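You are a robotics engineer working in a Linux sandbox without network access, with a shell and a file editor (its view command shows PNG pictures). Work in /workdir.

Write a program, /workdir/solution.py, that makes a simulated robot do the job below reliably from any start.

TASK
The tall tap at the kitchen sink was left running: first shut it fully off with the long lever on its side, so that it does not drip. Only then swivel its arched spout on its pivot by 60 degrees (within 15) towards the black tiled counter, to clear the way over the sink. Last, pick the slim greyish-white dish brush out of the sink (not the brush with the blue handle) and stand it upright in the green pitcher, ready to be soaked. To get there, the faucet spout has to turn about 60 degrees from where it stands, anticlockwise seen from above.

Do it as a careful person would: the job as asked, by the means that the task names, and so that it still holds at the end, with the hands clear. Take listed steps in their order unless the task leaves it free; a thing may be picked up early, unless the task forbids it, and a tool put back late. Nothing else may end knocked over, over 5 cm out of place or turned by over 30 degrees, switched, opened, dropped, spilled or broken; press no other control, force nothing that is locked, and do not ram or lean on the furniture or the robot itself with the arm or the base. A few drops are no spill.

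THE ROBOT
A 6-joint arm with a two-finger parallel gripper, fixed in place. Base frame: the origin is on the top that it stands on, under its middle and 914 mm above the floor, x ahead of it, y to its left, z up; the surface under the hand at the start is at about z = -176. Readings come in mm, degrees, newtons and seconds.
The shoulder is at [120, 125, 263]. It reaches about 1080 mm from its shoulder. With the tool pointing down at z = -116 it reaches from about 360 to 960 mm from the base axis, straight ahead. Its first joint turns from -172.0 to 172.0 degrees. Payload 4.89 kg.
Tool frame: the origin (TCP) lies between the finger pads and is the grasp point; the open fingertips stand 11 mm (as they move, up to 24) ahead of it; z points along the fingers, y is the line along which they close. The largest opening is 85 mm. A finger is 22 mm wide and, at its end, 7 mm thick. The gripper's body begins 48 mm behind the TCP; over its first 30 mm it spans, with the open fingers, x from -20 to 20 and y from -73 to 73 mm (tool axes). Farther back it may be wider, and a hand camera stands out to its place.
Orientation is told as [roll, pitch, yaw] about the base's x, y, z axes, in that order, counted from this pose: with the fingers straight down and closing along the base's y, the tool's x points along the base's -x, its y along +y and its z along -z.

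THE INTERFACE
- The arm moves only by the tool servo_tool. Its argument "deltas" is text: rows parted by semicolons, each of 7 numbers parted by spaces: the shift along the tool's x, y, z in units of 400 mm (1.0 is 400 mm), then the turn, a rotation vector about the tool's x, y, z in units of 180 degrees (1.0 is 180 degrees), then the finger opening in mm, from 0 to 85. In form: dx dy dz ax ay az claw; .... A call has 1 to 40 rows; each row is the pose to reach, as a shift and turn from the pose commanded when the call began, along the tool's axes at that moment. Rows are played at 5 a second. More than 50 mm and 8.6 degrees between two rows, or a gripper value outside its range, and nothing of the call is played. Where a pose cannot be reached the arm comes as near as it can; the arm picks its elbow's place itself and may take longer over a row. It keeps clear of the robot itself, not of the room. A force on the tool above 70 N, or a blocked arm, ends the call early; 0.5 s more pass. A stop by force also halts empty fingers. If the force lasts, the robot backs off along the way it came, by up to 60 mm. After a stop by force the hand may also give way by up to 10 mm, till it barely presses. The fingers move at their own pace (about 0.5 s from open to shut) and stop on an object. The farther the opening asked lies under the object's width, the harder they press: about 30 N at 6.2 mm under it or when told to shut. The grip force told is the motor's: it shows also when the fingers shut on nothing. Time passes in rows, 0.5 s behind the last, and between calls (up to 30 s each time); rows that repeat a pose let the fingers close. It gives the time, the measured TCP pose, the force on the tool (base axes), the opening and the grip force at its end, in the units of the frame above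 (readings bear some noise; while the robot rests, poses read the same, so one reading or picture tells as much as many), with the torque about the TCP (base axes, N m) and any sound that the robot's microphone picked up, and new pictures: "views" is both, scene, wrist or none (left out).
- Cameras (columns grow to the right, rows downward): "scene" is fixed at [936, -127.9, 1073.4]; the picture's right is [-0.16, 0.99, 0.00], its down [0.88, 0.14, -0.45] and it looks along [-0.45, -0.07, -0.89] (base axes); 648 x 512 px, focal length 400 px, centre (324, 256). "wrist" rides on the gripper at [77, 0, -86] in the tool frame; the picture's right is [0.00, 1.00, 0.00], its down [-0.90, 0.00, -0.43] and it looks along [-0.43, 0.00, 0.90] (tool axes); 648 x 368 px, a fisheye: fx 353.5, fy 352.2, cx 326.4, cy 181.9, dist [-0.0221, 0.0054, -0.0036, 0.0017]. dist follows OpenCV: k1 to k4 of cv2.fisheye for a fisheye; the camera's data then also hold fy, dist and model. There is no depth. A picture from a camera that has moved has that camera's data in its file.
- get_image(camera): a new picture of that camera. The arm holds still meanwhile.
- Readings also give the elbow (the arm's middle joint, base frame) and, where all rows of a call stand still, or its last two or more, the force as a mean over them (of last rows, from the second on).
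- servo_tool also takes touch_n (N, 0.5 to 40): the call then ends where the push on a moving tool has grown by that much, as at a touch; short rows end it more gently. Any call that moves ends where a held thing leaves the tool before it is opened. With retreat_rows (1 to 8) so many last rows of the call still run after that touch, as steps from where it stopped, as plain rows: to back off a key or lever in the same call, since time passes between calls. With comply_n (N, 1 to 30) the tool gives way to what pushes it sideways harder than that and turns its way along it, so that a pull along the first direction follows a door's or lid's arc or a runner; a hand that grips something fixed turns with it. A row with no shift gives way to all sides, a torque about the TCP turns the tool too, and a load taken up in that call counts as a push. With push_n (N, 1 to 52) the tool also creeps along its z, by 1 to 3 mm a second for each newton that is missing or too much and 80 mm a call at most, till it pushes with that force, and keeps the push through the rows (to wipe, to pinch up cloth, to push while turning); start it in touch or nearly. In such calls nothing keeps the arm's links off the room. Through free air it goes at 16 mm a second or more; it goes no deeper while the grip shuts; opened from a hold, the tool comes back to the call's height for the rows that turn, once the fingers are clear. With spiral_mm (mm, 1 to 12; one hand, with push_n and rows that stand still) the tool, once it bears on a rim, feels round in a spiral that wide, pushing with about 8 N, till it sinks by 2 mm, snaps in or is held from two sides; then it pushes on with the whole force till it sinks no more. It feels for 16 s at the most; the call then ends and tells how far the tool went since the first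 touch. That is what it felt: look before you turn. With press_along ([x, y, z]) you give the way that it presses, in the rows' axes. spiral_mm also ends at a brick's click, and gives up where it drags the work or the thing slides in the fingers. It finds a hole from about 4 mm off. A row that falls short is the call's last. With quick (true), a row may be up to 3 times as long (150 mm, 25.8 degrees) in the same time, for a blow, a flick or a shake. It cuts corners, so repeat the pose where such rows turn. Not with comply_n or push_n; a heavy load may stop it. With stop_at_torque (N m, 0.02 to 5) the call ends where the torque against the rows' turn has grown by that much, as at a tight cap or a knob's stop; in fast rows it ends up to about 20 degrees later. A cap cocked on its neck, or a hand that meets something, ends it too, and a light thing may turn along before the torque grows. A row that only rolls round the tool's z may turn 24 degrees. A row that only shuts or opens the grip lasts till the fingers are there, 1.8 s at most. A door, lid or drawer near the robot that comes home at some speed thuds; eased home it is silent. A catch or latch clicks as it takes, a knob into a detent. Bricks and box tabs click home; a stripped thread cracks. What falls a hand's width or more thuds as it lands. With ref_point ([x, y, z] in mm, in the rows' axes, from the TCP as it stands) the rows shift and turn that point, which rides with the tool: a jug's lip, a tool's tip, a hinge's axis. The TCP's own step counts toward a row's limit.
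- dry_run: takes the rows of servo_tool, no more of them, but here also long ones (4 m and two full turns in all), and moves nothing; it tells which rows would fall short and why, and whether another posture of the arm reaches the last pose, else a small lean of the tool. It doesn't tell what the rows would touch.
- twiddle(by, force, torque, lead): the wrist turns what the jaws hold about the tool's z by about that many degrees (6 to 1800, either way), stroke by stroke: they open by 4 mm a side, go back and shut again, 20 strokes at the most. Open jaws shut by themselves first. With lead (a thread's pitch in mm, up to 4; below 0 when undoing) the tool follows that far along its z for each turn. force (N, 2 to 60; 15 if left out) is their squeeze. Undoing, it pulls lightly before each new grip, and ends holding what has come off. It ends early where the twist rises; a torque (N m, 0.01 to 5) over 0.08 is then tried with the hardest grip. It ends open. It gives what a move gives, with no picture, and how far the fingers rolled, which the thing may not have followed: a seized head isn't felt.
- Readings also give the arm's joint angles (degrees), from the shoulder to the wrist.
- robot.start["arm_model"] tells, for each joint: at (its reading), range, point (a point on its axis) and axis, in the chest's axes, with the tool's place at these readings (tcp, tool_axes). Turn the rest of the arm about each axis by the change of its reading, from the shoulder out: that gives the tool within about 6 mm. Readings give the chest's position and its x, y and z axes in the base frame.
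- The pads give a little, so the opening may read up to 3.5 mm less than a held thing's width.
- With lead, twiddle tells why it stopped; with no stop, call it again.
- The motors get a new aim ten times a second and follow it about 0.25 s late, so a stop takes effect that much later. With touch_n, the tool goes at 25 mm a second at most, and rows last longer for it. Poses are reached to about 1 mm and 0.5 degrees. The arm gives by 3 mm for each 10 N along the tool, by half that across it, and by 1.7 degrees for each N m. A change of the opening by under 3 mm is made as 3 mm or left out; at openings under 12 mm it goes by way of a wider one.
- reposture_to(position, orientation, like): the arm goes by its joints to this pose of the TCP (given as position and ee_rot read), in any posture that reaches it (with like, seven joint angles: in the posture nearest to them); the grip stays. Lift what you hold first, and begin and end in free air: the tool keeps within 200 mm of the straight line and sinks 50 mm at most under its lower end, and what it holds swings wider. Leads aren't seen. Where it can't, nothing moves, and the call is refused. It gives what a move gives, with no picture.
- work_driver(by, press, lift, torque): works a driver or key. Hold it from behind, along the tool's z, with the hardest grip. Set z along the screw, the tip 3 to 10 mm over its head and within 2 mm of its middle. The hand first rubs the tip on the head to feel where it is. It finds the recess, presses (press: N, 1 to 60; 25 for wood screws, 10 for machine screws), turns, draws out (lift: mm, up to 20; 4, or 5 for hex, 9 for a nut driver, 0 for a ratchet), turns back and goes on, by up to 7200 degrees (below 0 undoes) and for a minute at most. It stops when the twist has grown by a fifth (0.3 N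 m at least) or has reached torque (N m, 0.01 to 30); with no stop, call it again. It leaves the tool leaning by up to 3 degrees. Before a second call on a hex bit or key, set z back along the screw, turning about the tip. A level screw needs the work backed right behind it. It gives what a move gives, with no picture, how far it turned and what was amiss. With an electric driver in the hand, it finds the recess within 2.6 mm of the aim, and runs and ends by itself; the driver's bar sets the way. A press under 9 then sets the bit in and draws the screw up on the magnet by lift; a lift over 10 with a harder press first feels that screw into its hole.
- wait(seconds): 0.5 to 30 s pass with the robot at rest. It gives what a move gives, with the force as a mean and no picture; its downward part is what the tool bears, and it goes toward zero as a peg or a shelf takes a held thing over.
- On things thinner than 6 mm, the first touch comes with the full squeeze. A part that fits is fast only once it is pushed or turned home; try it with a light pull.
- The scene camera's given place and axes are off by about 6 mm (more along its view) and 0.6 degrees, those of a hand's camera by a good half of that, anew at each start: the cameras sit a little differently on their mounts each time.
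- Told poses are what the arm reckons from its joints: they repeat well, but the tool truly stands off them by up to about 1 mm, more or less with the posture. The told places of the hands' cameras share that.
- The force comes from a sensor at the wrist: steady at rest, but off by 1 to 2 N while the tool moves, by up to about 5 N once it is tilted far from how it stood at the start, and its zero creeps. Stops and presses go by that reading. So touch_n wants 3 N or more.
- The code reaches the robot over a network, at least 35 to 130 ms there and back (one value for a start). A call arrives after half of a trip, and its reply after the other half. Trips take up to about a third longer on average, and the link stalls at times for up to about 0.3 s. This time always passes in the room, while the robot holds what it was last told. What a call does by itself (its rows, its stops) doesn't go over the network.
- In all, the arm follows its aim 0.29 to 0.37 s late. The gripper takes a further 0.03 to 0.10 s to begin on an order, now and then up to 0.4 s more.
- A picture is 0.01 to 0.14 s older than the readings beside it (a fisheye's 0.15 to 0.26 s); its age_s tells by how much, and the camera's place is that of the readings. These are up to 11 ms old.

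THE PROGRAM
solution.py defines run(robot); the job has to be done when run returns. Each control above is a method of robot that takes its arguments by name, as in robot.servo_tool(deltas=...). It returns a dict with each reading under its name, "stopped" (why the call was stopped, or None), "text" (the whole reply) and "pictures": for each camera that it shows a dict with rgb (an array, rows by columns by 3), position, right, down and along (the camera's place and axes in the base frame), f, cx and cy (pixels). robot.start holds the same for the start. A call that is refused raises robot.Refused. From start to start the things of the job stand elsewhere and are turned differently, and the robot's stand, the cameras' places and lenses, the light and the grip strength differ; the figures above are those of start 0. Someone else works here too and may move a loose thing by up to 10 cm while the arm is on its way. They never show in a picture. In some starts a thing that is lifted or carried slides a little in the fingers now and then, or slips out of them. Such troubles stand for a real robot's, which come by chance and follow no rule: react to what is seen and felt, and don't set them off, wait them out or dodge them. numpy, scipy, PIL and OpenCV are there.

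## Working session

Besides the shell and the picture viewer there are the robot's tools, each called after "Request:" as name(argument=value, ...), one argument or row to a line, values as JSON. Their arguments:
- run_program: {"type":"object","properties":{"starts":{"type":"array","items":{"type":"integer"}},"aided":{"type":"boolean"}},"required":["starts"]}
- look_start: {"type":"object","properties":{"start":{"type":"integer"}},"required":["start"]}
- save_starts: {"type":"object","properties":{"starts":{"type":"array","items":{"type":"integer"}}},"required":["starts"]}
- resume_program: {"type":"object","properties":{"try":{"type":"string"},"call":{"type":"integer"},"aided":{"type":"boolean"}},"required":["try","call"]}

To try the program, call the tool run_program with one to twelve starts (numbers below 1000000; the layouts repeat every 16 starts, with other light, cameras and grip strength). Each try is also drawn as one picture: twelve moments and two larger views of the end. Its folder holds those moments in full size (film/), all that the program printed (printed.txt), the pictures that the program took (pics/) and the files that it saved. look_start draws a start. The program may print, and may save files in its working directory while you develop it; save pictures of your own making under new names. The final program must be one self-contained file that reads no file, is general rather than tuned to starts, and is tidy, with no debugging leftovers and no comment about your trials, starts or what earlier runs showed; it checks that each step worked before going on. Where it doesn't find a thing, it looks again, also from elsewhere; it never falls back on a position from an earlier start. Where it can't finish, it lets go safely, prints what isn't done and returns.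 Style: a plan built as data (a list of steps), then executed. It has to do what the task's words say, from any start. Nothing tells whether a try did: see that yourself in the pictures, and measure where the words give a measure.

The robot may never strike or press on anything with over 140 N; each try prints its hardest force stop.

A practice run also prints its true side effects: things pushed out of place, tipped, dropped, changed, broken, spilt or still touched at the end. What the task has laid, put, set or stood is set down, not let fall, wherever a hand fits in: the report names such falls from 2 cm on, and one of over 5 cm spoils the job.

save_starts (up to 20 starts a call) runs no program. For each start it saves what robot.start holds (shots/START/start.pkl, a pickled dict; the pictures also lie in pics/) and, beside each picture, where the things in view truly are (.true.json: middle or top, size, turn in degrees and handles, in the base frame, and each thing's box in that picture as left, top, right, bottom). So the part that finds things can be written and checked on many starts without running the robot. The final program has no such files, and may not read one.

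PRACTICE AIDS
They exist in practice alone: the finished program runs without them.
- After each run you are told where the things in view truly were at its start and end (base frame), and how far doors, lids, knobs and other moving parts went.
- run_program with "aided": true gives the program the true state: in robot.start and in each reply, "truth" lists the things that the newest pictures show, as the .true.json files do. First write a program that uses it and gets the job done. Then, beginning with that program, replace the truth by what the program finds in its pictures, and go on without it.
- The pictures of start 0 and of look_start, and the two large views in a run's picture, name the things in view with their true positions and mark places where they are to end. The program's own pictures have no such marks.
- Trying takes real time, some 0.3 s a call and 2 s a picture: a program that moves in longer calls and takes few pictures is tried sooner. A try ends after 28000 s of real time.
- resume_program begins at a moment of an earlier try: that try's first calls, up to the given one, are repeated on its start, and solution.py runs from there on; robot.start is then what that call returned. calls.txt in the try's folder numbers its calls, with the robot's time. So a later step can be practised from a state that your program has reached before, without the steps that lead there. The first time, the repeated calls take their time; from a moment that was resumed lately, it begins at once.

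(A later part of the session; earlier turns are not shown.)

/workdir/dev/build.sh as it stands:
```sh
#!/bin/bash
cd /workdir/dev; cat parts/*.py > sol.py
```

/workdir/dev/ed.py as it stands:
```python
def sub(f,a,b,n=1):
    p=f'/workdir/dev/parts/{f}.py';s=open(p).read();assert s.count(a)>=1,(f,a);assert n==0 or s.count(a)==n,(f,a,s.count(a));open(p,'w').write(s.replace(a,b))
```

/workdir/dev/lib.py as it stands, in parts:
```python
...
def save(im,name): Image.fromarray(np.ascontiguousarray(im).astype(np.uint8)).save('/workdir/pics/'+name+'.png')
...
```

Request:
run_program(
  starts=[6419,6423,247],
)

```text
start 6419: the program ran to its end; ended at 140 s after 86 calls; force stops 0; side effects: none; picture: runs/032_start6419/film.png
truly, at the start (base frame, mm): faucet lever middle [517.0, -396.0, 82.0], turned to 45.0 degrees (shut 0.0, open 45.0); faucet spout middle [610.0, -276.0, 315.0], turned to 0.0 degrees (shut 0.0, open 60.0); dish brush middle [692.0, -190.0, -166.0], turned -90.0 degrees; stoneware pitcher middle [849.0, -150.0, -85.0], turned 51.0 degrees; jade plant middle [301.0, -495.0, 492.0], turned -90.0 degrees; sink window right sash middle [292.0, -618.0, 718.0], turned to 0.0 degrees (shut 0.0, open 40.0); sink window right crank middle [110.0, -555.0, 355.0], turned to 0.0 degrees (shut 0.0, open 720.0)
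truly, at the end (base frame, mm): faucet lever middle [517.0, -390.0, 84.0], turned to 0.0 degrees (shut 0.0, open 45.0); faucet spout middle [514.0, -329.0, 315.0], turned to 57.7 degrees (shut 0.0, open 60.0); dish brush middle [851.0, -177.0, -43.0], turned -30.0 degrees; stoneware pitcher middle [849.0, -150.0, -85.0], turned 51.0 degrees; soap dispenser pump middle [885.0, -400.0, 168.0], slid to -0.0 (shut 0.0, open 13.0); soap dispenser middle [875.0, -400.0, 78.0], turned 180.0 degrees; soap tray middle [830.0, -400.0, 14.0], turned -90.0 degrees; mint plant middle [681.0, -500.0, 412.0], turned -90.0 degrees; pothos cutting middle [941.0, -475.0, 426.0], turned -90.0 degrees
truly, parts that move: faucet lever turns from 0 (shut) to 45 (open) degrees: 45 at the start, -0 to 45 on the way, 0 at the end; faucet spout turns from 0 (shut) to 60 (open) degrees: 0 at the start, 0 to 57.7 on the way, 57.7 at the end; sink window right sash turns from 0 (shut) to 40 (open) degrees: 0 at the start, 0 to 0 on the way, 0 at the end; sink window right crank turns from 0 (shut) to 720 (open) degrees: 0 at the start, 0 to 0 on the way, 0 at the end; drinking water lever turns from 0 (shut) to 60 (open) degrees: 0 at the start, 0 to 0 on the way, 0 at the end; soap dispenser pump slides from 0 (shut) to 13 (open) mm: -0 at the start, -0 to -0 on the way, -0 at the end; sink window left crank turns from 0 (shut) to 720 (open) degrees: 0 at the start, 0 to 0 on the way, 0 at the end

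start 6423: the program ran to its end; ended at 212 s after 118 calls; force stops 0; side effects: none; picture: runs/032_start6423/film.png
truly, at the start (base frame, mm): faucet lever middle [517.0, -396.0, 82.0], turned to 45.0 degrees (shut 0.0, open 45.0); faucet spout middle [610.0, -276.0, 315.0], turned to 0.0 degrees (shut 0.0, open 60.0); dish brush middle [692.0, -190.0, -166.0], turned -90.0 degrees; stoneware pitcher middle [828.0, -71.0, -85.0], turned 5.0 degrees; jade plant middle [301.0, -495.0, 492.0], turned -90.0 degrees; sink window right sash middle [292.0, -618.0, 718.0], turned to 0.0 degrees (shut 0.0, open 40.0); mint plant middle [681.0, -500.0, 412.0], turned -90.0 degrees; sink window right crank middle [110.0, -555.0, 355.0], turned to 0.0 degrees (shut 0.0, open 720.0)
truly, at the end (base frame, mm): faucet lever middle [517.0, -390.0, 84.0], turned to 0.0 degrees (shut 0.0, open 45.0); faucet spout middle [513.0, -330.0, 315.0], turned to 58.1 degrees (shut 0.0, open 60.0); dish brush middle [824.0, -77.0, -43.0], turned -14.0 degrees; stoneware pitcher middle [828.0, -71.0, -85.0], turned 5.0 degrees; soap dispenser pump middle [885.0, -400.0, 168.0], slid to -0.0 (shut 0.0, open 13.0); soap dispenser middle [875.0, -400.0, 78.0], turned 180.0 degrees
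truly, parts that move: faucet lever turns from 0 (shut) to 45 (open) degrees: 45 at the start, -0 to 45 on the way, 0 at the end; faucet spout turns from 0 (shut) to 60 (open) degrees: 0 at the start, -0.1 to 58.1 on the way, 58.1 at the end; sink window right sash turns from 0 (shut) to 40 (open) degrees: 0 at the start, 0 to 0 on the way, 0 at the end; sink window right crank turns from 0 (shut) to 720 (open) degrees: 0 at the start, 0 to 0 on the way, 0 at the end; drinking water lever turns from 0 (shut) to 60 (open) degrees: 0 at the start, 0 to 0 on the way, 0 at the end; soap dispenser pump slides from 0 (shut) to 13 (open) mm: -0 at the start, -0 to -0 on the way, -0 at the end

start 247: the program ran to its end; ended at 223 s after 131 calls; force stops 0; side effects: none; picture: runs/032_start247/film.png
truly, at the start (base frame, mm): faucet lever middle [517.0, -396.0, 82.0], turned to 45.0 degrees (shut 0.0, open 45.0); faucet spout middle [610.0, -276.0, 315.0], turned to 0.0 degrees (shut 0.0, open 60.0); dish brush middle [692.0, -190.0, -166.0], turned -90.0 degrees; stoneware pitcher middle [828.0, -71.0, -85.0], turned 5.0 degrees; jade plant middle [301.0, -495.0, 492.0], turned -90.0 degrees; sink window right crank middle [110.0, -555.0, 355.0], turned to 0.0 degrees (shut 0.0, open 720.0); sink window right sash middle [292.0, -618.0, 718.0], turned to 0.0 degrees (shut 0.0, open 40.0)
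truly, at the end (base frame, mm): faucet lever middle [517.0, -390.0, 84.0], turned to 0.0 degrees (shut 0.0, open 45.0); faucet spout middle [514.0, -329.0, 315.0], turned to 57.7 degrees (shut 0.0, open 60.0); dish brush middle [827.0, -80.0, -41.0], turned -14.0 degrees; stoneware pitcher middle [828.0, -71.0, -85.0], turned 5.0 degrees; soap dispenser pump middle [885.0, -400.0, 168.0], slid to -0.0 (shut 0.0, open 13.0); soap dispenser middle [875.0, -400.0, 78.0], turned 180.0 degrees
truly, parts that move: faucet lever turns from 0 (shut) to 45 (open) degrees: 45 at the start, -0 to 45 on the way, 0 at the end; faucet spout turns from 0 (shut) to 60 (open) degrees: 0 at the start, 0 to 57.7 on the way, 57.7 at the end; sink window right crank turns from 0 (shut) to 720 (open) degrees: 0 at the start, 0 to 0 on the way, 0 at the end; sink window right sash turns from 0 (shut) to 40 (open) degrees: 0 at the start, 0 to 0 on the way, 0 at the end; drinking water lever turns from 0 (shut) to 60 (open) degrees: 0 at the start, 0 to 0 on the way, 0 at the end; soap dispenser pump slides from 0 (shut) to 13 (open) mm: -0 at the start, -0 to -0 on the way, -0 at the end; left tip-out tray turns from 0 (shut) to 40 (open) degrees: -0 at the start, -0 to -0 on the way, -0 at the end
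```

```bash
cd /workdir && for d in runs/032_*; do echo "== $d"; grep -E "pitcher |held|seated|mouth|stands|roomiest [0-9]+ \(-?[0-9]+, [0-9]+\)$|!!|: the|: there|NOT" $d/notes.txt | cut -c1-100 | tr '\n' '|'; echo; done
```

```text
== runs/032_start247
 26 roomiest 46 (30, 0)| 44 pitcher 0.61 [195. 313.   0.]| 48 pitcher 0.71 [195. 313.   0.]| 73 pitcher 0.73 [192. 314.   0.]| 73 stands 0.000| 77 pitcher 0.74 [192. 314.   0.]| 77 stands 0.000| 81 pitcher 0.90 [196. 315.   0.]| 81 stands 0.000| 85 pitcher 0.77 [194. 317.   0.]| 85 stands 0.000| 89 pitcher 0.81 [195. 317.   0.]| 89 stands 0.000| 93 pitcher 0.78 [196. 316.   0.]| 93 stands 0.000|109 held 0.99 [17.] [0.2] [0.5]|113 pitcher 0.79 [197. 316.   0.]|113 roomiest 31 (-15, 20)|117 held 1.00 [14.] [-0.2] [0.5]|117 roomiest 31 (-15, 20)|122 seated [-35.8   9.7   3.2]|124 mouth 1.00 102|131 pitcher 0.66 [199. 318.   0.]|131 stands 0.109|
== runs/032_start6419
 26 roomiest 46 (30, 0)| 44 pitcher 0.77 [229. 220.   0.]| 48 pitcher 0.79 [228. 221.   0.]| 64 held 1.00 [17.] [0.] [0.]| 68 pitcher 0.85 [225. 220.   0.]| 68 roomiest 31 (-30, 20)| 72 held 1.00 [17.] [0.] [0.]| 72 roomiest 31 (-30, 20)| 77 seated [-30.4  17.5   0.1]| 79 mouth 1.00 97| 86 pitcher 0.63 [229. 222.   0.]| 86 stands 0.098|
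== runs/032_start6423
 24 roomiest 45 (30, 0)| 42 pitcher 0.68 [194. 316.   0.]| 46 pitcher 0.76 [197. 315.   0.]| 73 pitcher 0.81 [194. 313.   0.]| 77 pitcher 0.81 [194. 314.   0.]| 93 held 1.00 [19.] [-0.5] [1.]|100 pitcher 0.85 [196. 318.   0.]|100 roomiest 32 (-15, 20)|104 held 1.00 [20.] [-0.2] [0.5]|104 roomiest 32 (-15, 20)|109 seated [-35.1  10.    2.4]|111 mouth 1.00 82|118 pitcher 0.69 [198. 321.   0.]|118 stands 0.106|
```

```bash
cd /workdir/dev && python - <<'E'
from ed import sub
sub('70_brush', "range(8, 21, 2)", "range(8, 19, 2)")
E
sh build.sh; python fin.py; cp final.py ../solution.py; diff final_028.py ../solution.py; md5sum ../solution.py; python -m pyflakes ../solution.py 2>&1 | head
```

```text
lines 1424 long []
once []
[]
255a256
>         self.tint = np.ones(3, np.float32)   # the hand camera's colour cast
415c416,422
< def greenness(view):
---
> def steel_tint(kitchen, view):
>     """The colour cast of a view into the basin, as the steel's red, green and blue over their mean."""
>     colours, free = kitchen.seen(view, flat_grid(*BASIN, 10.0, DRAIN[2]), view.rgb + 1)
>     return np.median(colours[free] / colours[free].mean(axis=1, keepdims=True), axis=0)
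> 
> 
> def greenness(kitchen, view):
417,418c424,425
<     red, green, blue = np.moveaxis(cv2.GaussianBlur(view.rgb, (0, 0), 1.0), 2, 0)
<     return np.clip(((green - np.maximum(red, blue)) / (green + 12) - 0.06) / 0.05, -1, 1)
---
>     red, green, blue = np.moveaxis(cv2.GaussianBlur(view.rgb / kitchen.tint, (0, 0), 1.0), 2, 0)
>     return np.clip(((green - np.maximum(red, blue)) / (green + 12) - 0.08) / 0.05, -1, 1)
423c430
<     greens, ring = [greenness(view) for view in views], np.array([heading(a) for a in range(0, 360, 8)])
---
>     greens, ring = [greenness(kitchen, view) for view in views], np.array([heading(a) for a in range(0, 360, 8)])
497c504
<     free &= kitchen.seen(view, grid, cv2.dilate(greenness(view), np.ones((5, 5))))[0] < 0.5
---
>     free &= kitchen.seen(view, grid, cv2.dilate(greenness(kitchen, view), np.ones((5, 5))))[0] < 0.5
611,612c618,619
<     green, free = kitchen.seen(view, np.array(ring), greenness(view))
<     return np.sum(free & (green > -0.9)) > 0.7 * max(free.sum(), 10)
---
>     green, free = kitchen.seen(view, np.array(ring), greenness(kitchen, view))
>     return np.sum(free & (green > -0.5)) > 0.75 * max(free.sum(), 10)
1111a1119
> ROD_AT_RIM = 26.0     # how far from the pitcher's axis the rod passes its mouth
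1158a1167
>         rig.kitchen.tint = steel_tint(rig.kitchen, view)
1286c1295,1298
<     """Poses with the brush's head over the pitcher, within its mouth and on its floor."""
---
>     """Poses with the brush's head over the pitcher, within its mouth and on its floor.
> 
>     The brush slants as little as the arm allows, and its rod ends up close to the rim that it will lean on.
>     """
1290c1302,1303
<         tips = (centre + 55 * Z, centre - 50 * Z, centre + PITCHER_FLOOR * Z - 1.6 * slant * ahead)
---
>         seat = PITCHER_FLOOR * Z + (ROD_AT_RIM - (PITCHER_TOP - PITCHER_FLOOR) * np.tan(np.radians(slant))) * ahead
>         tips = (centre + 55 * Z, centre - 50 * Z, centre + seat)
1297c1310
<     options = [(azimuth, slant) for slant in (8, 12, 16) for azimuth in (-15, 0, -30, 15, -45, 30, -60, 45, -75)]
---
>     options = [(azimuth, slant) for slant in range(8, 19, 2) for azimuth in (-15, 0, -30, 15, -45, 30, -60, 45, -75)]
0b60f2f0f3bf5866cf888daffbab3ee4  ../solution.py
python3.13: No module named pyflakes
```

Request:
run_program(
  starts=[7300,7301,7302,7303,7304,7305,7306,7307,7308,7309,7310,7311],
)

```text
start 7300: the program ran to its end; ended at 143 s after 89 calls; force stops 0; side effects: none; picture: runs/033_start7300/film.png
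truly, at the start (base frame, mm): faucet lever middle [517.0, -396.0, 82.0], turned to 45.0 degrees (shut 0.0, open 45.0); faucet spout middle [610.0, -276.0, 315.0], turned to 0.0 degrees (shut 0.0, open 60.0); dish brush middle [692.0, -190.0, -166.0], turned -90.0 degrees; stoneware pitcher middle [935.0, -148.0, -85.0], turned -58.0 degrees; jade plant middle [301.0, -495.0, 492.0], turned -90.0 degrees; sink window right crank middle [110.0, -555.0, 355.0], turned to 0.0 degrees (shut 0.0, open 720.0); sink window right sash middle [292.0, -618.0, 718.0], turned to 0.0 degrees (shut 0.0, open 40.0)
truly, at the end (base frame, mm): faucet lever middle [517.0, -390.0, 84.0], turned to 0.0 degrees (shut 0.0, open 45.0); faucet spout middle [514.0, -329.0, 315.0], turned to 57.6 degrees (shut 0.0, open 60.0); dish brush middle [954.0, -138.0, -36.0], turned -14.0 degrees; stoneware pitcher middle [935.0, -148.0, -85.0], turned -58.0 degrees; soap dispenser pump middle [885.0, -400.0, 168.0], slid to -0.0 (shut 0.0, open 13.0); soap dispenser middle [875.0, -400.0, 78.0], turned 180.0 degrees; soap tray middle [830.0, -400.0, 14.0], turned -90.0 degrees; pothos cutting middle [941.0, -476.0, 426.0], turned -90.0 degrees; sink stopper middle [1005.0, -400.0, 19.0], turned -90.0 degrees
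truly, parts that move: faucet lever turns from 0 (shut) to 45 (open) degrees: 45 at the start, -0 to 45 on the way, 0 at the end; faucet spout turns from 0 (shut) to 60 (open) degrees: 0 at the start, 0 to 57.6 on the way, 57.6 at the end; sink window right crank turns from 0 (shut) to 720 (open) degrees: 0 at the start, 0 to 0 on the way, 0 at the end; sink window right sash turns from 0 (shut) to 40 (open) degrees: 0 at the start, 0 to 0 on the way, 0 at the end; drinking water lever turns from 0 (shut) to 60 (open) degrees: 0 at the start, 0 to 0 on the way, 0 at the end; soap dispenser pump slides from 0 (shut) to 13 (open) mm: -0 at the start, -0 to -0 on the way, -0 at the end; sink window left crank turns from 0 (shut) to 720 (open) degrees: 0 at the start, 0 to 0 on the way, 0 at the end
done: find the sink and its tap
done: shut the tap with its lever
done: swivel the spout by 60 degrees
done: find the brush and the pitcher
done: make room for the hand at the brush's tail
done: pick up the brush
done: set the brush down in the pitcher
done: leave the brush standing in the pitcher

start 7301: the program ran to its end; ended at 152 s after 90 calls; force stops 0; side effects: none; picture: runs/033_start7301/film.png
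truly, at the start (base frame, mm): faucet lever middle [85.0, -646.0, 82.0], turned to 45.0 degrees (shut 0.0, open 45.0); faucet spout middle [236.0, -627.0, 315.0], turned to 0.0 degrees (shut 0.0, open 60.0); dish brush middle [355.0, -624.0, -166.0], turned -135.0 degrees; stoneware pitcher middle [518.0, -777.0, -85.0], turned 171.0 degrees; jade plant middle [-137.0, -563.0, 492.0], turned -135.0 degrees; sink window right sash middle [-230.0, -643.0, 718.0], turned to 0.0 degrees (shut 0.0, open 40.0); mint plant middle [128.0, -835.0, 412.0], turned -135.0 degrees
truly, at the end (base frame, mm): faucet lever middle [90.0, -641.0, 84.0], turned to 0.0 degrees (shut 0.0, open 45.0); faucet spout middle [129.0, -596.0, 315.0], turned to 58.7 degrees (shut 0.0, open 60.0); dish brush middle [543.0, -791.0, -35.0], turned -58.0 degrees; stoneware pitcher middle [518.0, -777.0, -85.0], turned 171.0 degrees; soap dispenser pump middle [343.0, -909.0, 168.0], slid to -0.0 (shut 0.0, open 13.0); soap dispenser middle [336.0, -902.0, 78.0], turned 135.0 degrees; soap tray middle [304.0, -870.0, 14.0], turned -135.0 degrees; pothos cutting middle [330.0, -1002.0, 426.0], turned -135.0 degrees; sink stopper middle [428.0, -993.0, 19.0], turned -135.0 degrees; mint plant middle [128.0, -835.0, 412.0], turned -135.0 degrees; bottle brush middle [539.0, -1107.0, 123.0], turned -94.0 degrees
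truly, parts that move: faucet lever turns from 0 (shut) to 45 (open) degrees: 45 at the start, -0 to 45 on the way, 0 at the end; faucet spout turns from 0 (shut) to 60 (open) degrees: 0 at the start, 0 to 58.7 on the way, 58.7 at the end; sink window right sash turns from 0 (shut) to 40 (open) degrees: 0 at the start, 0 to 0 on the way, 0 at the end; drinking water lever turns from 0 (shut) to 60 (open) degrees: 0 at the start, 0 to 0 on the way, 0 at the end; soap dispenser pump slides from 0 (shut) to 13 (open) mm: -0 at the start, -0 to -0 on the way, -0 at the end; sink window left crank turns from 0 (shut) to 720 (open) degrees: 0 at the start, 0 to 0 on the way, 0 at the end
done: find the sink and its tap
done: shut the tap with its lever
done: swivel the spout by 60 degrees
done: find the brush and the pitcher
done: make room for the hand at the brush's tail
done: pick up the brush
done: set the brush down in the pitcher
done: leave the brush standing in the pitcher

start 7302: the program ran to its end; ended at 215 s after 127 calls; force stops 0; side effects: none; picture: runs/033_start7302/film.png
truly, at the start (base frame, mm): faucet lever middle [85.0, -575.0, 82.0], turned to 45.0 degrees (shut 0.0, open 45.0); faucet spout middle [236.0, -556.0, 315.0], turned to 0.0 degrees (shut 0.0, open 60.0); dish brush middle [355.0, -553.0, -166.0], turned -135.0 degrees; stoneware pitcher middle [472.0, -716.0, -85.0], turned -10.0 degrees
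truly, at the end (base frame, mm): faucet lever middle [90.0, -570.0, 84.0], turned to 0.0 degrees (shut 0.0, open 45.0); faucet spout middle [128.0, -526.0, 315.0], turned to 59.0 degrees (shut 0.0, open 60.0); dish brush middle [449.0, -715.0, -35.0], turned -74.0 degrees; stoneware pitcher middle [472.0, -716.0, -85.0], turned -10.0 degrees; soap dispenser pump middle [343.0, -838.0, 168.0], slid to -0.0 (shut 0.0, open 13.0); soap dispenser middle [336.0, -831.0, 78.0], turned 135.0 degrees; soap tray middle [304.0, -799.0, 14.0], turned -135.0 degrees; mint plant middle [128.0, -765.0, 412.0], turned -135.0 degrees; pothos cutting middle [330.0, -931.0, 426.0], turned -135.0 degrees; sink stopper middle [428.0, -923.0, 19.0], turned -135.0 degrees; bottle brush middle [539.0, -1036.0, 123.0], turned -94.0 degrees
truly, parts that move: faucet lever turns from 0 (shut) to 45 (open) degrees: 45 at the start, -0 to 45 on the way, 0 at the end; faucet spout turns from 0 (shut) to 60 (open) degrees: 0 at the start, 0 to 59 on the way, 59 at the end; drinking water lever turns from 0 (shut) to 60 (open) degrees: 0 at the start, 0 to 0 on the way, 0 at the end; soap dispenser pump slides from 0 (shut) to 13 (open) mm: -0 at the start, -0 to -0 on the way, -0 at the end; right tip-out tray turns from 0 (shut) to 40 (open) degrees: -0 at the start, -0 to -0 on the way, -0 at the end; sink window left crank turns from 0 (shut) to 720 (open) degrees: 0 at the start, 0 to 0 on the way, 0 at the end
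done: find the sink and its tap
done: shut the tap with its lever
done: swivel the spout by 60 degrees
done: find the brush and the pitcher
done: make room for the hand at the brush's tail
pick up the brush: the hand did not get where it was sent (stopped in row 6: the held thing left the tool; the commanded pose is now the measured one)
done: find the brush and the pitcher
done: make room for the hand at the brush's tail
pick up the brush: the hand did not get where it was sent (stopped in row 6: the held thing left the tool; the commanded pose is now the measured one)
done: find the brush and the pitcher
done: make room for the hand at the brush's tail
done: pick up the brush
done: set the brush down in the pitcher
done: leave the brush standing in the pitcher

start 7303: the program ran to its end; ended at 202 s after 115 calls; force stops 0; side effects: none; picture: runs/033_start7303/film.png
truly, at the start (base frame, mm): faucet lever middle [517.0, -396.0, 82.0], turned to 45.0 degrees (shut 0.0, open 45.0); faucet spout middle [610.0, -276.0, 315.0], turned to 0.0 degrees (shut 0.0, open 60.0); dish brush middle [692.0, -190.0, -166.0], turned -90.0 degrees; stoneware pitcher middle [828.0, -71.0, -85.0], turned 5.0 degrees; jade plant middle [301.0, -495.0, 492.0], turned -90.0 degrees; mint plant middle [681.0, -500.0, 412.0], turned -90.0 degrees; sink window right sash middle [292.0, -618.0, 718.0], turned to 0.0 degrees (shut 0.0, open 40.0)
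truly, at the end (base frame, mm): faucet lever middle [517.0, -390.0, 84.0], turned to 0.0 degrees (shut 0.0, open 45.0); faucet spout middle [513.0, -330.0, 315.0], turned to 58.1 degrees (shut 0.0, open 60.0); dish brush middle [835.0, -81.0, -37.0], turned -14.0 degrees; stoneware pitcher middle [828.0, -71.0, -85.0], turned 5.0 degrees; soap dispenser pump middle [885.0, -400.0, 168.0], slid to -0.0 (shut 0.0, open 13.0); soap dispenser middle [875.0, -400.0, 78.0], turned 180.0 degrees
truly, parts that move: faucet lever turns from 0 (shut) to 45 (open) degrees: 45 at the start, -0 to 45 on the way, 0 at the end; faucet spout turns from 0 (shut) to 60 (open) degrees: 0 at the start, 0 to 58.1 on the way, 58.1 at the end; sink window right sash turns from 0 (shut) to 40 (open) degrees: 0 at the start, 0 to 0 on the way, 0 at the end; drinking water lever turns from 0 (shut) to 60 (open) degrees: 0 at the start, 0 to 0 on the way, 0 at the end; soap dispenser pump slides from 0 (shut) to 13 (open) mm: -0 at the start, -0 to -0 on the way, -0 at the end
done: find the sink and its tap
done: shut the tap with its lever
done: swivel the spout by 60 degrees
done: find the brush and the pitcher
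done: make room for the hand at the brush's tail
done: pick up the brush
done: set the brush down in the pitcher
done: leave the brush standing in the pitcher

start 7304: the program ran to its end; ended at 144 s after 86 calls; force stops 0; side effects: none; picture: runs/033_start7304/film.png
truly, at the start (base frame, mm): faucet lever middle [517.0, -396.0, 82.0], turned to 45.0 degrees (shut 0.0, open 45.0); faucet spout middle [610.0, -276.0, 315.0], turned to 0.0 degrees (shut 0.0, open 60.0); dish brush middle [692.0, -190.0, -166.0], turned -90.0 degrees; stoneware pitcher middle [845.0, -152.0, -85.0], turned 40.0 degrees; jade plant middle [301.0, -495.0, 492.0], turned -90.0 degrees; sink window right sash middle [292.0, -618.0, 718.0], turned to 0.0 degrees (shut 0.0, open 40.0); sink window right crank middle [110.0, -555.0, 355.0], turned to 0.0 degrees (shut 0.0, open 720.0)
truly, at the end (base frame, mm): faucet lever middle [517.0, -390.0, 84.0], turned to 0.0 degrees (shut 0.0, open 45.0); faucet spout middle [513.0, -331.0, 315.0], turned to 58.5 degrees (shut 0.0, open 60.0); dish brush middle [839.0, -171.0, -35.0], turned -30.0 degrees; stoneware pitcher middle [845.0, -152.0, -85.0], turned 40.0 degrees; soap dispenser pump middle [885.0, -400.0, 168.0], slid to -0.0 (shut 0.0, open 13.0); soap dispenser middle [875.0, -400.0, 78.0], turned 180.0 degrees; soap tray middle [830.0, -400.0, 14.0], turned -90.0 degrees; mint plant middle [681.0, -500.0, 412.0], turned -90.0 degrees; pothos cutting middle [941.0, -476.0, 426.0], turned -90.0 degrees
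truly, parts that move: faucet lever turns from 0 (shut) to 45 (open) degrees: 45 at the start, -0 to 45 on the way, 0 at the end; faucet spout turns from 0 (shut) to 60 (open) degrees: 0 at the start, 0 to 58.5 on the way, 58.5 at the end; sink window right sash turns from 0 (shut) to 40 (open) degrees: 0 at the start, 0 to 0 on the way, 0 at the end; sink window right crank turns from 0 (shut) to 720 (open) degrees: 0 at the start, 0 to 0 on the way, 0 at the end; drinking water lever turns from 0 (shut) to 60 (open) degrees: 0 at the start, 0 to 0 on the way, 0 at the end; soap dispenser pump slides from 0 (shut) to 13 (open) mm: -0 at the start, -0 to -0 on the way, -0 at the end; sink window left crank turns from 0 (shut) to 720 (open) degrees: 0 at the start, 0 to 0 on the way, 0 at the end
done: find the sink and its tap
done: shut the tap with its lever
done: swivel the spout by 60 degrees
done: find the brush and the pitcher
done: make room for the hand at the brush's tail
done: pick up the brush
done: set the brush down in the pitcher
done: leave the brush standing in the pitcher

start 7305: the program ran to its end; ended at 145 s after 86 calls; force stops 0; side effects: none; picture: runs/033_start7305/film.png
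truly, at the start (base frame, mm): faucet lever middle [517.0, -396.0, 82.0], turned to 45.0 degrees (shut 0.0, open 45.0); faucet spout middle [610.0, -276.0, 315.0], turned to 0.0 degrees (shut 0.0, open 60.0); dish brush middle [692.0, -190.0, -166.0], turned -90.0 degrees; stoneware pitcher middle [824.0, -138.0, -85.0], turned 180.0 degrees; jade plant middle [301.0, -495.0, 492.0], turned -90.0 degrees
truly, at the end (base frame, mm): faucet lever middle [517.0, -390.0, 84.0], turned to 0.0 degrees (shut 0.0, open 45.0); faucet spout middle [513.0, -330.0, 315.0], turned to 57.9 degrees (shut 0.0, open 60.0); dish brush middle [850.0, -140.0, -35.0], turned -30.0 degrees; stoneware pitcher middle [824.0, -138.0, -85.0], turned 180.0 degrees; soap dispenser pump middle [885.0, -400.0, 168.0], slid to -0.0 (shut 0.0, open 13.0); soap dispenser middle [875.0, -400.0, 78.0], turned 180.0 degrees; soap tray middle [830.0, -400.0, 14.0], turned -90.0 degrees; mint plant middle [681.0, -500.0, 412.0], turned -90.0 degrees
truly, parts that move: faucet lever turns from 0 (shut) to 45 (open) degrees: 45 at the start, -0 to 45 on the way, 0 at the end; faucet spout turns from 0 (shut) to 60 (open) degrees: 0 at the start, 0 to 57.9 on the way, 57.9 at the end; drinking water lever turns from 0 (shut) to 60 (open) degrees: 0 at the start, 0 to 0 on the way, 0 at the end; soap dispenser pump slides from 0 (shut) to 13 (open) mm: -0 at the start, -0 to -0 on the way, -0 at the end; sink window right sash turns from 0 (shut) to 40 (open) degrees: 0 at the start, 0 to 0 on the way, 0 at the end
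done: find the sink and its tap
done: shut the tap with its lever
done: swivel the spout by 60 degrees
done: find the brush and the pitcher
done: make room for the hand at the brush's tail
done: pick up the brush
done: set the brush down in the pitcher
done: leave the brush standing in the pitcher

start 7306: the program ran to its end; ended at 141 s after 86 calls; force stops 0; side effects: none; picture: runs/033_start7306/film.png
truly, at the start (base frame, mm): faucet lever middle [517.0, -396.0, 82.0], turned to 45.0 degrees (shut 0.0, open 45.0); faucet spout middle [610.0, -276.0, 315.0], turned to 0.0 degrees (shut 0.0, open 60.0); dish brush middle [692.0, -190.0, -166.0], turned -90.0 degrees; stoneware pitcher middle [836.0, -216.0, -85.0], turned 75.0 degrees; jade plant middle [301.0, -495.0, 492.0], turned -90.0 degrees; sink window right sash middle [292.0, -618.0, 718.0], turned to 0.0 degrees (shut 0.0, open 40.0)
truly, at the end (base frame, mm): faucet lever middle [517.0, -390.0, 84.0], turned to 0.0 degrees (shut 0.0, open 45.0); faucet spout middle [513.0, -330.0, 315.0], turned to 58.0 degrees (shut 0.0, open 60.0); dish brush middle [832.0, -238.0, -35.0], turned -46.0 degrees; stoneware pitcher middle [836.0, -216.0, -85.0], turned 75.0 degrees; soap dispenser pump middle [885.0, -400.0, 168.0], slid to -0.0 (shut 0.0, open 13.0); soap dispenser middle [875.0, -400.0, 78.0], turned 180.0 degrees; mint plant middle [681.0, -500.0, 412.0], turned -90.0 degrees; soap tray middle [830.0, -400.0, 14.0], turned -90.0 degrees; pothos cutting middle [941.0, -476.0, 426.0], turned -90.0 degrees; sink stopper middle [1005.0, -400.0, 19.0], turned -90.0 degrees
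truly, parts that move: faucet lever turns from 0 (shut) to 45 (open) degrees: 45 at the start, -0 to 45 on the way, 0 at the end; faucet spout turns from 0 (shut) to 60 (open) degrees: 0 at the start, 0 to 58 on the way, 58 at the end; sink window right sash turns from 0 (shut) to 40 (open) degrees: 0 at the start, 0 to 0 on the way, 0 at the end; drinking water lever turns from 0 (shut) to 60 (open) degrees: 0 at the start, 0 to 0 on the way, 0 at the end; soap dispenser pump slides from 0 (shut) to 13 (open) mm: -0 at the start, -0 to -0 on the way, -0 at the end
done: find the sink and its tap
done: shut the tap with its lever
done: swivel the spout by 60 degrees
done: find the brush and the pitcher
done: make room for the hand at the brush's tail
done: pick up the brush
done: set the brush down in the pitcher
done: leave the brush standing in the pitcher

start 7307: the program ran to its end; ended at 146 s after 86 calls; force stops 0; side effects: none; picture: runs/033_start7307/film.png
truly, at the start (base frame, mm): faucet lever middle [517.0, -396.0, 82.0], turned to 45.0 degrees (shut 0.0, open 45.0); faucet spout middle [610.0, -276.0, 315.0], turned to 0.0 degrees (shut 0.0, open 60.0); dish brush middle [692.0, -190.0, -166.0], turned -90.0 degrees; stoneware pitcher middle [930.0, -73.0, -85.0], turned 95.0 degrees
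truly, at the end (base frame, mm): faucet lever middle [517.0, -390.0, 84.0], turned to 0.0 degrees (shut 0.0, open 45.0); faucet spout middle [513.0, -330.0, 315.0], turned to 58.0 degrees (shut 0.0, open 60.0); dish brush middle [944.0, -98.0, -35.0], turned -14.0 degrees; stoneware pitcher middle [930.0, -73.0, -85.0], turned 95.0 degrees; soap dispenser pump middle [885.0, -400.0, 168.0], slid to -0.0 (shut 0.0, open 13.0); soap dispenser middle [875.0, -400.0, 78.0], turned 180.0 degrees; soap tray middle [830.0, -400.0, 14.0], turned -90.0 degrees
truly, parts that move: faucet lever turns from 0 (shut) to 45 (open) degrees: 45 at the start, -0 to 45 on the way, 0 at the end; faucet spout turns from 0 (shut) to 60 (open) degrees: 0 at the start, 0 to 58 on the way, 58 at the end; drinking water lever turns from 0 (shut) to 60 (open) degrees: 0 at the start, 0 to 0 on the way, 0 at the end; soap dispenser pump slides from 0 (shut) to 13 (open) mm: -0 at the start, -0 to -0 on the way, -0 at the end; sink window right sash turns from 0 (shut) to 40 (open) degrees: 0 at the start, 0 to 0 on the way, 0 at the end
done: find the sink and its tap
done: shut the tap with its lever
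done: swivel the spout by 60 degrees
done: find the brush and the pitcher
done: make room for the hand at the brush's tail
done: pick up the brush
done: set the brush down in the pitcher
done: leave the brush standing in the pitcher

start 7308: the program ran to its end; ended at 180 s after 110 calls; force stops 0; side effects: none; picture: runs/033_start7308/film.png
truly, at the start (base frame, mm): faucet lever middle [517.0, -396.0, 82.0], turned to 45.0 degrees (shut 0.0, open 45.0); faucet spout middle [610.0, -276.0, 315.0], turned to 0.0 degrees (shut 0.0, open 60.0); dish brush middle [692.0, -190.0, -166.0], turned -90.0 degrees; stoneware pitcher middle [884.0, -69.0, -85.0], turned 152.0 degrees; jade plant middle [301.0, -495.0, 492.0], turned -90.0 degrees; sink window right crank middle [110.0, -555.0, 355.0], turned to 0.0 degrees (shut 0.0, open 720.0); sink window right sash middle [292.0, -618.0, 718.0], turned to 0.0 degrees (shut 0.0, open 40.0)
truly, at the end (base frame, mm): faucet lever middle [517.0, -390.0, 84.0], turned to 0.0 degrees (shut 0.0, open 45.0); faucet spout middle [513.0, -329.0, 315.0], turned to 57.8 degrees (shut 0.0, open 60.0); dish brush middle [935.0, -81.0, -36.0], turned 0.0 degrees; stoneware pitcher middle [884.0, -69.0, -85.0], turned 152.0 degrees; soap dispenser pump middle [885.0, -400.0, 168.0], slid to -0.0 (shut 0.0, open 13.0); soap dispenser middle [875.0, -400.0, 78.0], turned 180.0 degrees; soap tray middle [830.0, -400.0, 14.0], turned -90.0 degrees
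truly, parts that move: faucet lever turns from 0 (shut) to 45 (open) degrees: 45 at the start, -0 to 45 on the way, 0 at the end; faucet spout turns from 0 (shut) to 60 (open) degrees: 0 at the start, 0 to 57.8 on the way, 57.8 at the end; sink window right crank turns from 0 (shut) to 720 (open) degrees: 0 at the start, 0 to 0 on the way, 0 at the end; sink window right sash turns from 0 (shut) to 40 (open) degrees: 0 at the start, 0 to 0 on the way, 0 at the end; drinking water lever turns from 0 (shut) to 60 (open) degrees: 0 at the start, 0 to 0 on the way, 0 at the end; soap dispenser pump slides from 0 (shut) to 13 (open) mm: -0 at the start, -0 to -0 on the way, -0 at the end
done: find the sink and its tap
done: shut the tap with its lever
done: swivel the spout by 60 degrees
done: find the brush and the pitcher
done: make room for the hand at the brush's tail
pick up the brush: the hand did not get where it was sent (stopped in row 6: the held thing left the tool; the commanded pose is now the measured one)
done: find the brush and the pitcher
done: make room for the hand at the brush's tail
done: pick up the brush
done: set the brush down in the pitcher
done: leave the brush standing in the pitcher

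start 7309: the program ran to its end; ended at 145 s after 86 calls; force stops 0; side effects: none; picture: runs/033_start7309/film.png
truly, at the start (base frame, mm): faucet lever middle [517.0, -396.0, 82.0], turned to 45.0 degrees (shut 0.0, open 45.0); faucet spout middle [610.0, -276.0, 315.0], turned to 0.0 degrees (shut 0.0, open 60.0); dish brush middle [692.0, -190.0, -166.0], turned -90.0 degrees; stoneware pitcher middle [888.0, -177.0, -85.0], turned -126.0 degrees; jade plant middle [301.0, -495.0, 492.0], turned -90.0 degrees; mint plant middle [681.0, -500.0, 412.0], turned -90.0 degrees; sink window right sash middle [292.0, -618.0, 718.0], turned to 0.0 degrees (shut 0.0, open 40.0)
truly, at the end (base frame, mm): faucet lever middle [517.0, -390.0, 84.0], turned to 0.0 degrees (shut 0.0, open 45.0); faucet spout middle [513.0, -330.0, 315.0], turned to 58.3 degrees (shut 0.0, open 60.0); dish brush middle [907.0, -159.0, -35.0], turned -15.0 degrees; stoneware pitcher middle [888.0, -177.0, -85.0], turned -126.0 degrees; soap dispenser pump middle [885.0, -400.0, 168.0], slid to -0.0 (shut 0.0, open 13.0); soap dispenser middle [875.0, -400.0, 78.0], turned 180.0 degrees; soap tray middle [830.0, -400.0, 14.0], turned -90.0 degrees; mint plant middle [681.0, -500.0, 412.0], turned -90.0 degrees; pothos cutting middle [941.0, -475.0, 426.0], turned -90.0 degrees; sink stopper middle [1005.0, -400.0, 19.0], turned -90.0 degrees
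truly, parts that move: faucet lever turns from 0 (shut) to 45 (open) degrees: 45 at the start, -0 to 45 on the way, 0 at the end; faucet spout turns from 0 (shut) to 60 (open) degrees: 0 at the start, 0 to 58.3 on the way, 58.3 at the end; sink window right sash turns from 0 (shut) to 40 (open) degrees: 0 at the start, 0 to 0 on the way, 0 at the end; drinking water lever turns from 0 (shut) to 60 (open) degrees: 0 at the start, 0 to 0 on the way, 0 at the end; soap dispenser pump slides from 0 (shut) to 13 (open) mm: -0 at the start, -0 to -0 on the way, -0 at the end; sink window left crank turns from 0 (shut) to 720 (open) degrees: 0 at the start, 0 to 0 on the way, 0 at the end
done: find the sink and its tap
done: shut the tap with its lever
done: swivel the spout by 60 degrees
done: find the brush and the pitcher
done: make room for the hand at the brush's tail
done: pick up the brush
done: set the brush down in the pitcher
done: leave the brush standing in the pitcher

start 7310: the program ran to its end; ended at 141 s after 86 calls; force stops 0; side effects: none; picture: runs/033_start7310/film.png
truly, at the start (base frame, mm): faucet lever middle [517.0, -396.0, 82.0], turned to 45.0 degrees (shut 0.0, open 45.0); faucet spout middle [610.0, -276.0, 315.0], turned to 0.0 degrees (shut 0.0, open 60.0); dish brush middle [692.0, -190.0, -166.0], turned -90.0 degrees; stoneware pitcher middle [861.0, -163.0, -85.0], turned 90.0 degrees
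truly, at the end (base frame, mm): faucet lever middle [517.0, -390.0, 84.0], turned to 0.0 degrees (shut 0.0, open 45.0); faucet spout middle [514.0, -329.0, 315.0], turned to 57.6 degrees (shut 0.0, open 60.0); dish brush middle [864.0, -184.0, -35.0], turned -30.0 degrees; stoneware pitcher middle [861.0, -163.0, -85.0], turned 90.0 degrees; soap dispenser pump middle [885.0, -400.0, 168.0], slid to -0.0 (shut 0.0, open 13.0); soap dispenser middle [875.0, -400.0, 78.0], turned 180.0 degrees; soap tray middle [830.0, -400.0, 14.0], turned -90.0 degrees; mint plant middle [681.0, -500.0, 412.0], turned -90.0 degrees; pothos cutting middle [941.0, -476.0, 426.0], turned -90.0 degrees; sink stopper middle [1005.0, -400.0, 19.0], turned -90.0 degrees
truly, parts that move: faucet lever turns from 0 (shut) to 45 (open) degrees: 45 at the start, -0 to 45 on the way, 0 at the end; faucet spout turns from 0 (shut) to 60 (open) degrees: 0 at the start, -0.1 to 57.6 on the way, 57.6 at the end; drinking water lever turns from 0 (shut) to 60 (open) degrees: 0 at the start, 0 to 0 on the way, 0 at the end; soap dispenser pump slides from 0 (shut) to 13 (open) mm: -0 at the start, -0 to -0 on the way, -0 at the end; sink window right sash turns from 0 (shut) to 40 (open) degrees: 0 at the start, 0 to 0 on the way, 0 at the end; sink window left crank turns from 0 (shut) to 720 (open) degrees: 0 at the start, 0 to 0 on the way, 0 at the end
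done: find the sink and its tap
done: shut the tap with its lever
done: swivel the spout by 60 degrees
done: find the brush and the pitcher
done: make room for the hand at the brush's tail
done: pick up the brush
done: set the brush down in the pitcher
done: leave the brush standing in the pitcher

start 7311: the program ran to its end; ended at 143 s after 89 calls; force stops 0; side effects: none; picture: runs/033_start7311/film.png
truly, at the start (base frame, mm): faucet lever middle [517.0, -396.0, 82.0], turned to 45.0 degrees (shut 0.0, open 45.0); faucet spout middle [610.0, -276.0, 315.0], turned to 0.0 degrees (shut 0.0, open 60.0); dish brush middle [692.0, -190.0, -166.0], turned -90.0 degrees; stoneware pitcher middle [880.0, -68.0, -85.0], turned -167.0 degrees; jade plant middle [301.0, -495.0, 492.0], turned -90.0 degrees; sink window right crank middle [110.0, -555.0, 355.0], turned to 0.0 degrees (shut 0.0, open 720.0); sink window right sash middle [292.0, -618.0, 718.0], turned to 0.0 degrees (shut 0.0, open 40.0)
truly, at the end (base frame, mm): faucet lever middle [517.0, -390.0, 84.0], turned to 0.1 degrees (shut 0.0, open 45.0); faucet spout middle [513.0, -330.0, 315.0], turned to 57.9 degrees (shut 0.0, open 60.0); dish brush middle [919.0, -63.0, -35.0], turned 0.0 degrees; stoneware pitcher middle [880.0, -68.0, -85.0], turned -167.0 degrees; soap dispenser pump middle [885.0, -400.0, 168.0], slid to -0.0 (shut 0.0, open 13.0); soap dispenser middle [875.0, -400.0, 78.0], turned 180.0 degrees
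truly, parts that move: faucet lever turns from 0 (shut) to 45 (open) degrees: 45 at the start, -0 to 45 on the way, 0.1 at the end; faucet spout turns from 0 (shut) to 60 (open) degrees: 0 at the start, -0.3 to 57.9 on the way, 57.9 at the end; sink window right crank turns from 0 (shut) to 720 (open) degrees: 0 at the start, 0 to 0 on the way, 0 at the end; sink window right sash turns from 0 (shut) to 40 (open) degrees: 0 at the start, 0 to 0 on the way, 0 at the end; drinking water lever turns from 0 (shut) to 60 (open) degrees: 0 at the start, 0 to 0 on the way, 0 at the end; soap dispenser pump slides from 0 (shut) to 13 (open) mm: -0 at the start, -0 to -0 on the way, -0 at the end
done: find the sink and its tap
done: shut the tap with its lever
done: swivel the spout by 60 degrees
done: find the brush and the pitcher
done: make room for the hand at the brush's tail
done: pick up the brush
done: set the brush down in the pitcher
done: leave the brush standing in the pitcher
```

```bash
cd /workdir && python - <<'E'
from PIL import Image; import glob
ds=sorted(glob.glob('runs/033_start*'))
W,H=486,384
M=Image.new('RGB',(W*4,H*3))
for i,d in enumerate(ds):
    p=sorted(glob.glob(d+'/film/*.png'))[-1]
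    M.paste(Image.open(p).convert('RGB').resize((W,H)),(W*(i%4),H*(i//4)))
M.save('pics/end033.png')
E
md5sum solution.py runs/033_start7311/solution.py; grep -nE "note\(|open\(|pickle|truth|import " solution.py
```

```text
0b60f2f0f3bf5866cf888daffbab3ee4  solution.py
0b60f2f0f3bf5866cf888daffbab3ee4  runs/033_start7311/solution.py
8:from collections import namedtuple
10:import cv2
11:import numpy as np
12:from scipy.spatial.distance import cdist
13:from scipy.spatial.transform import Rotation
```

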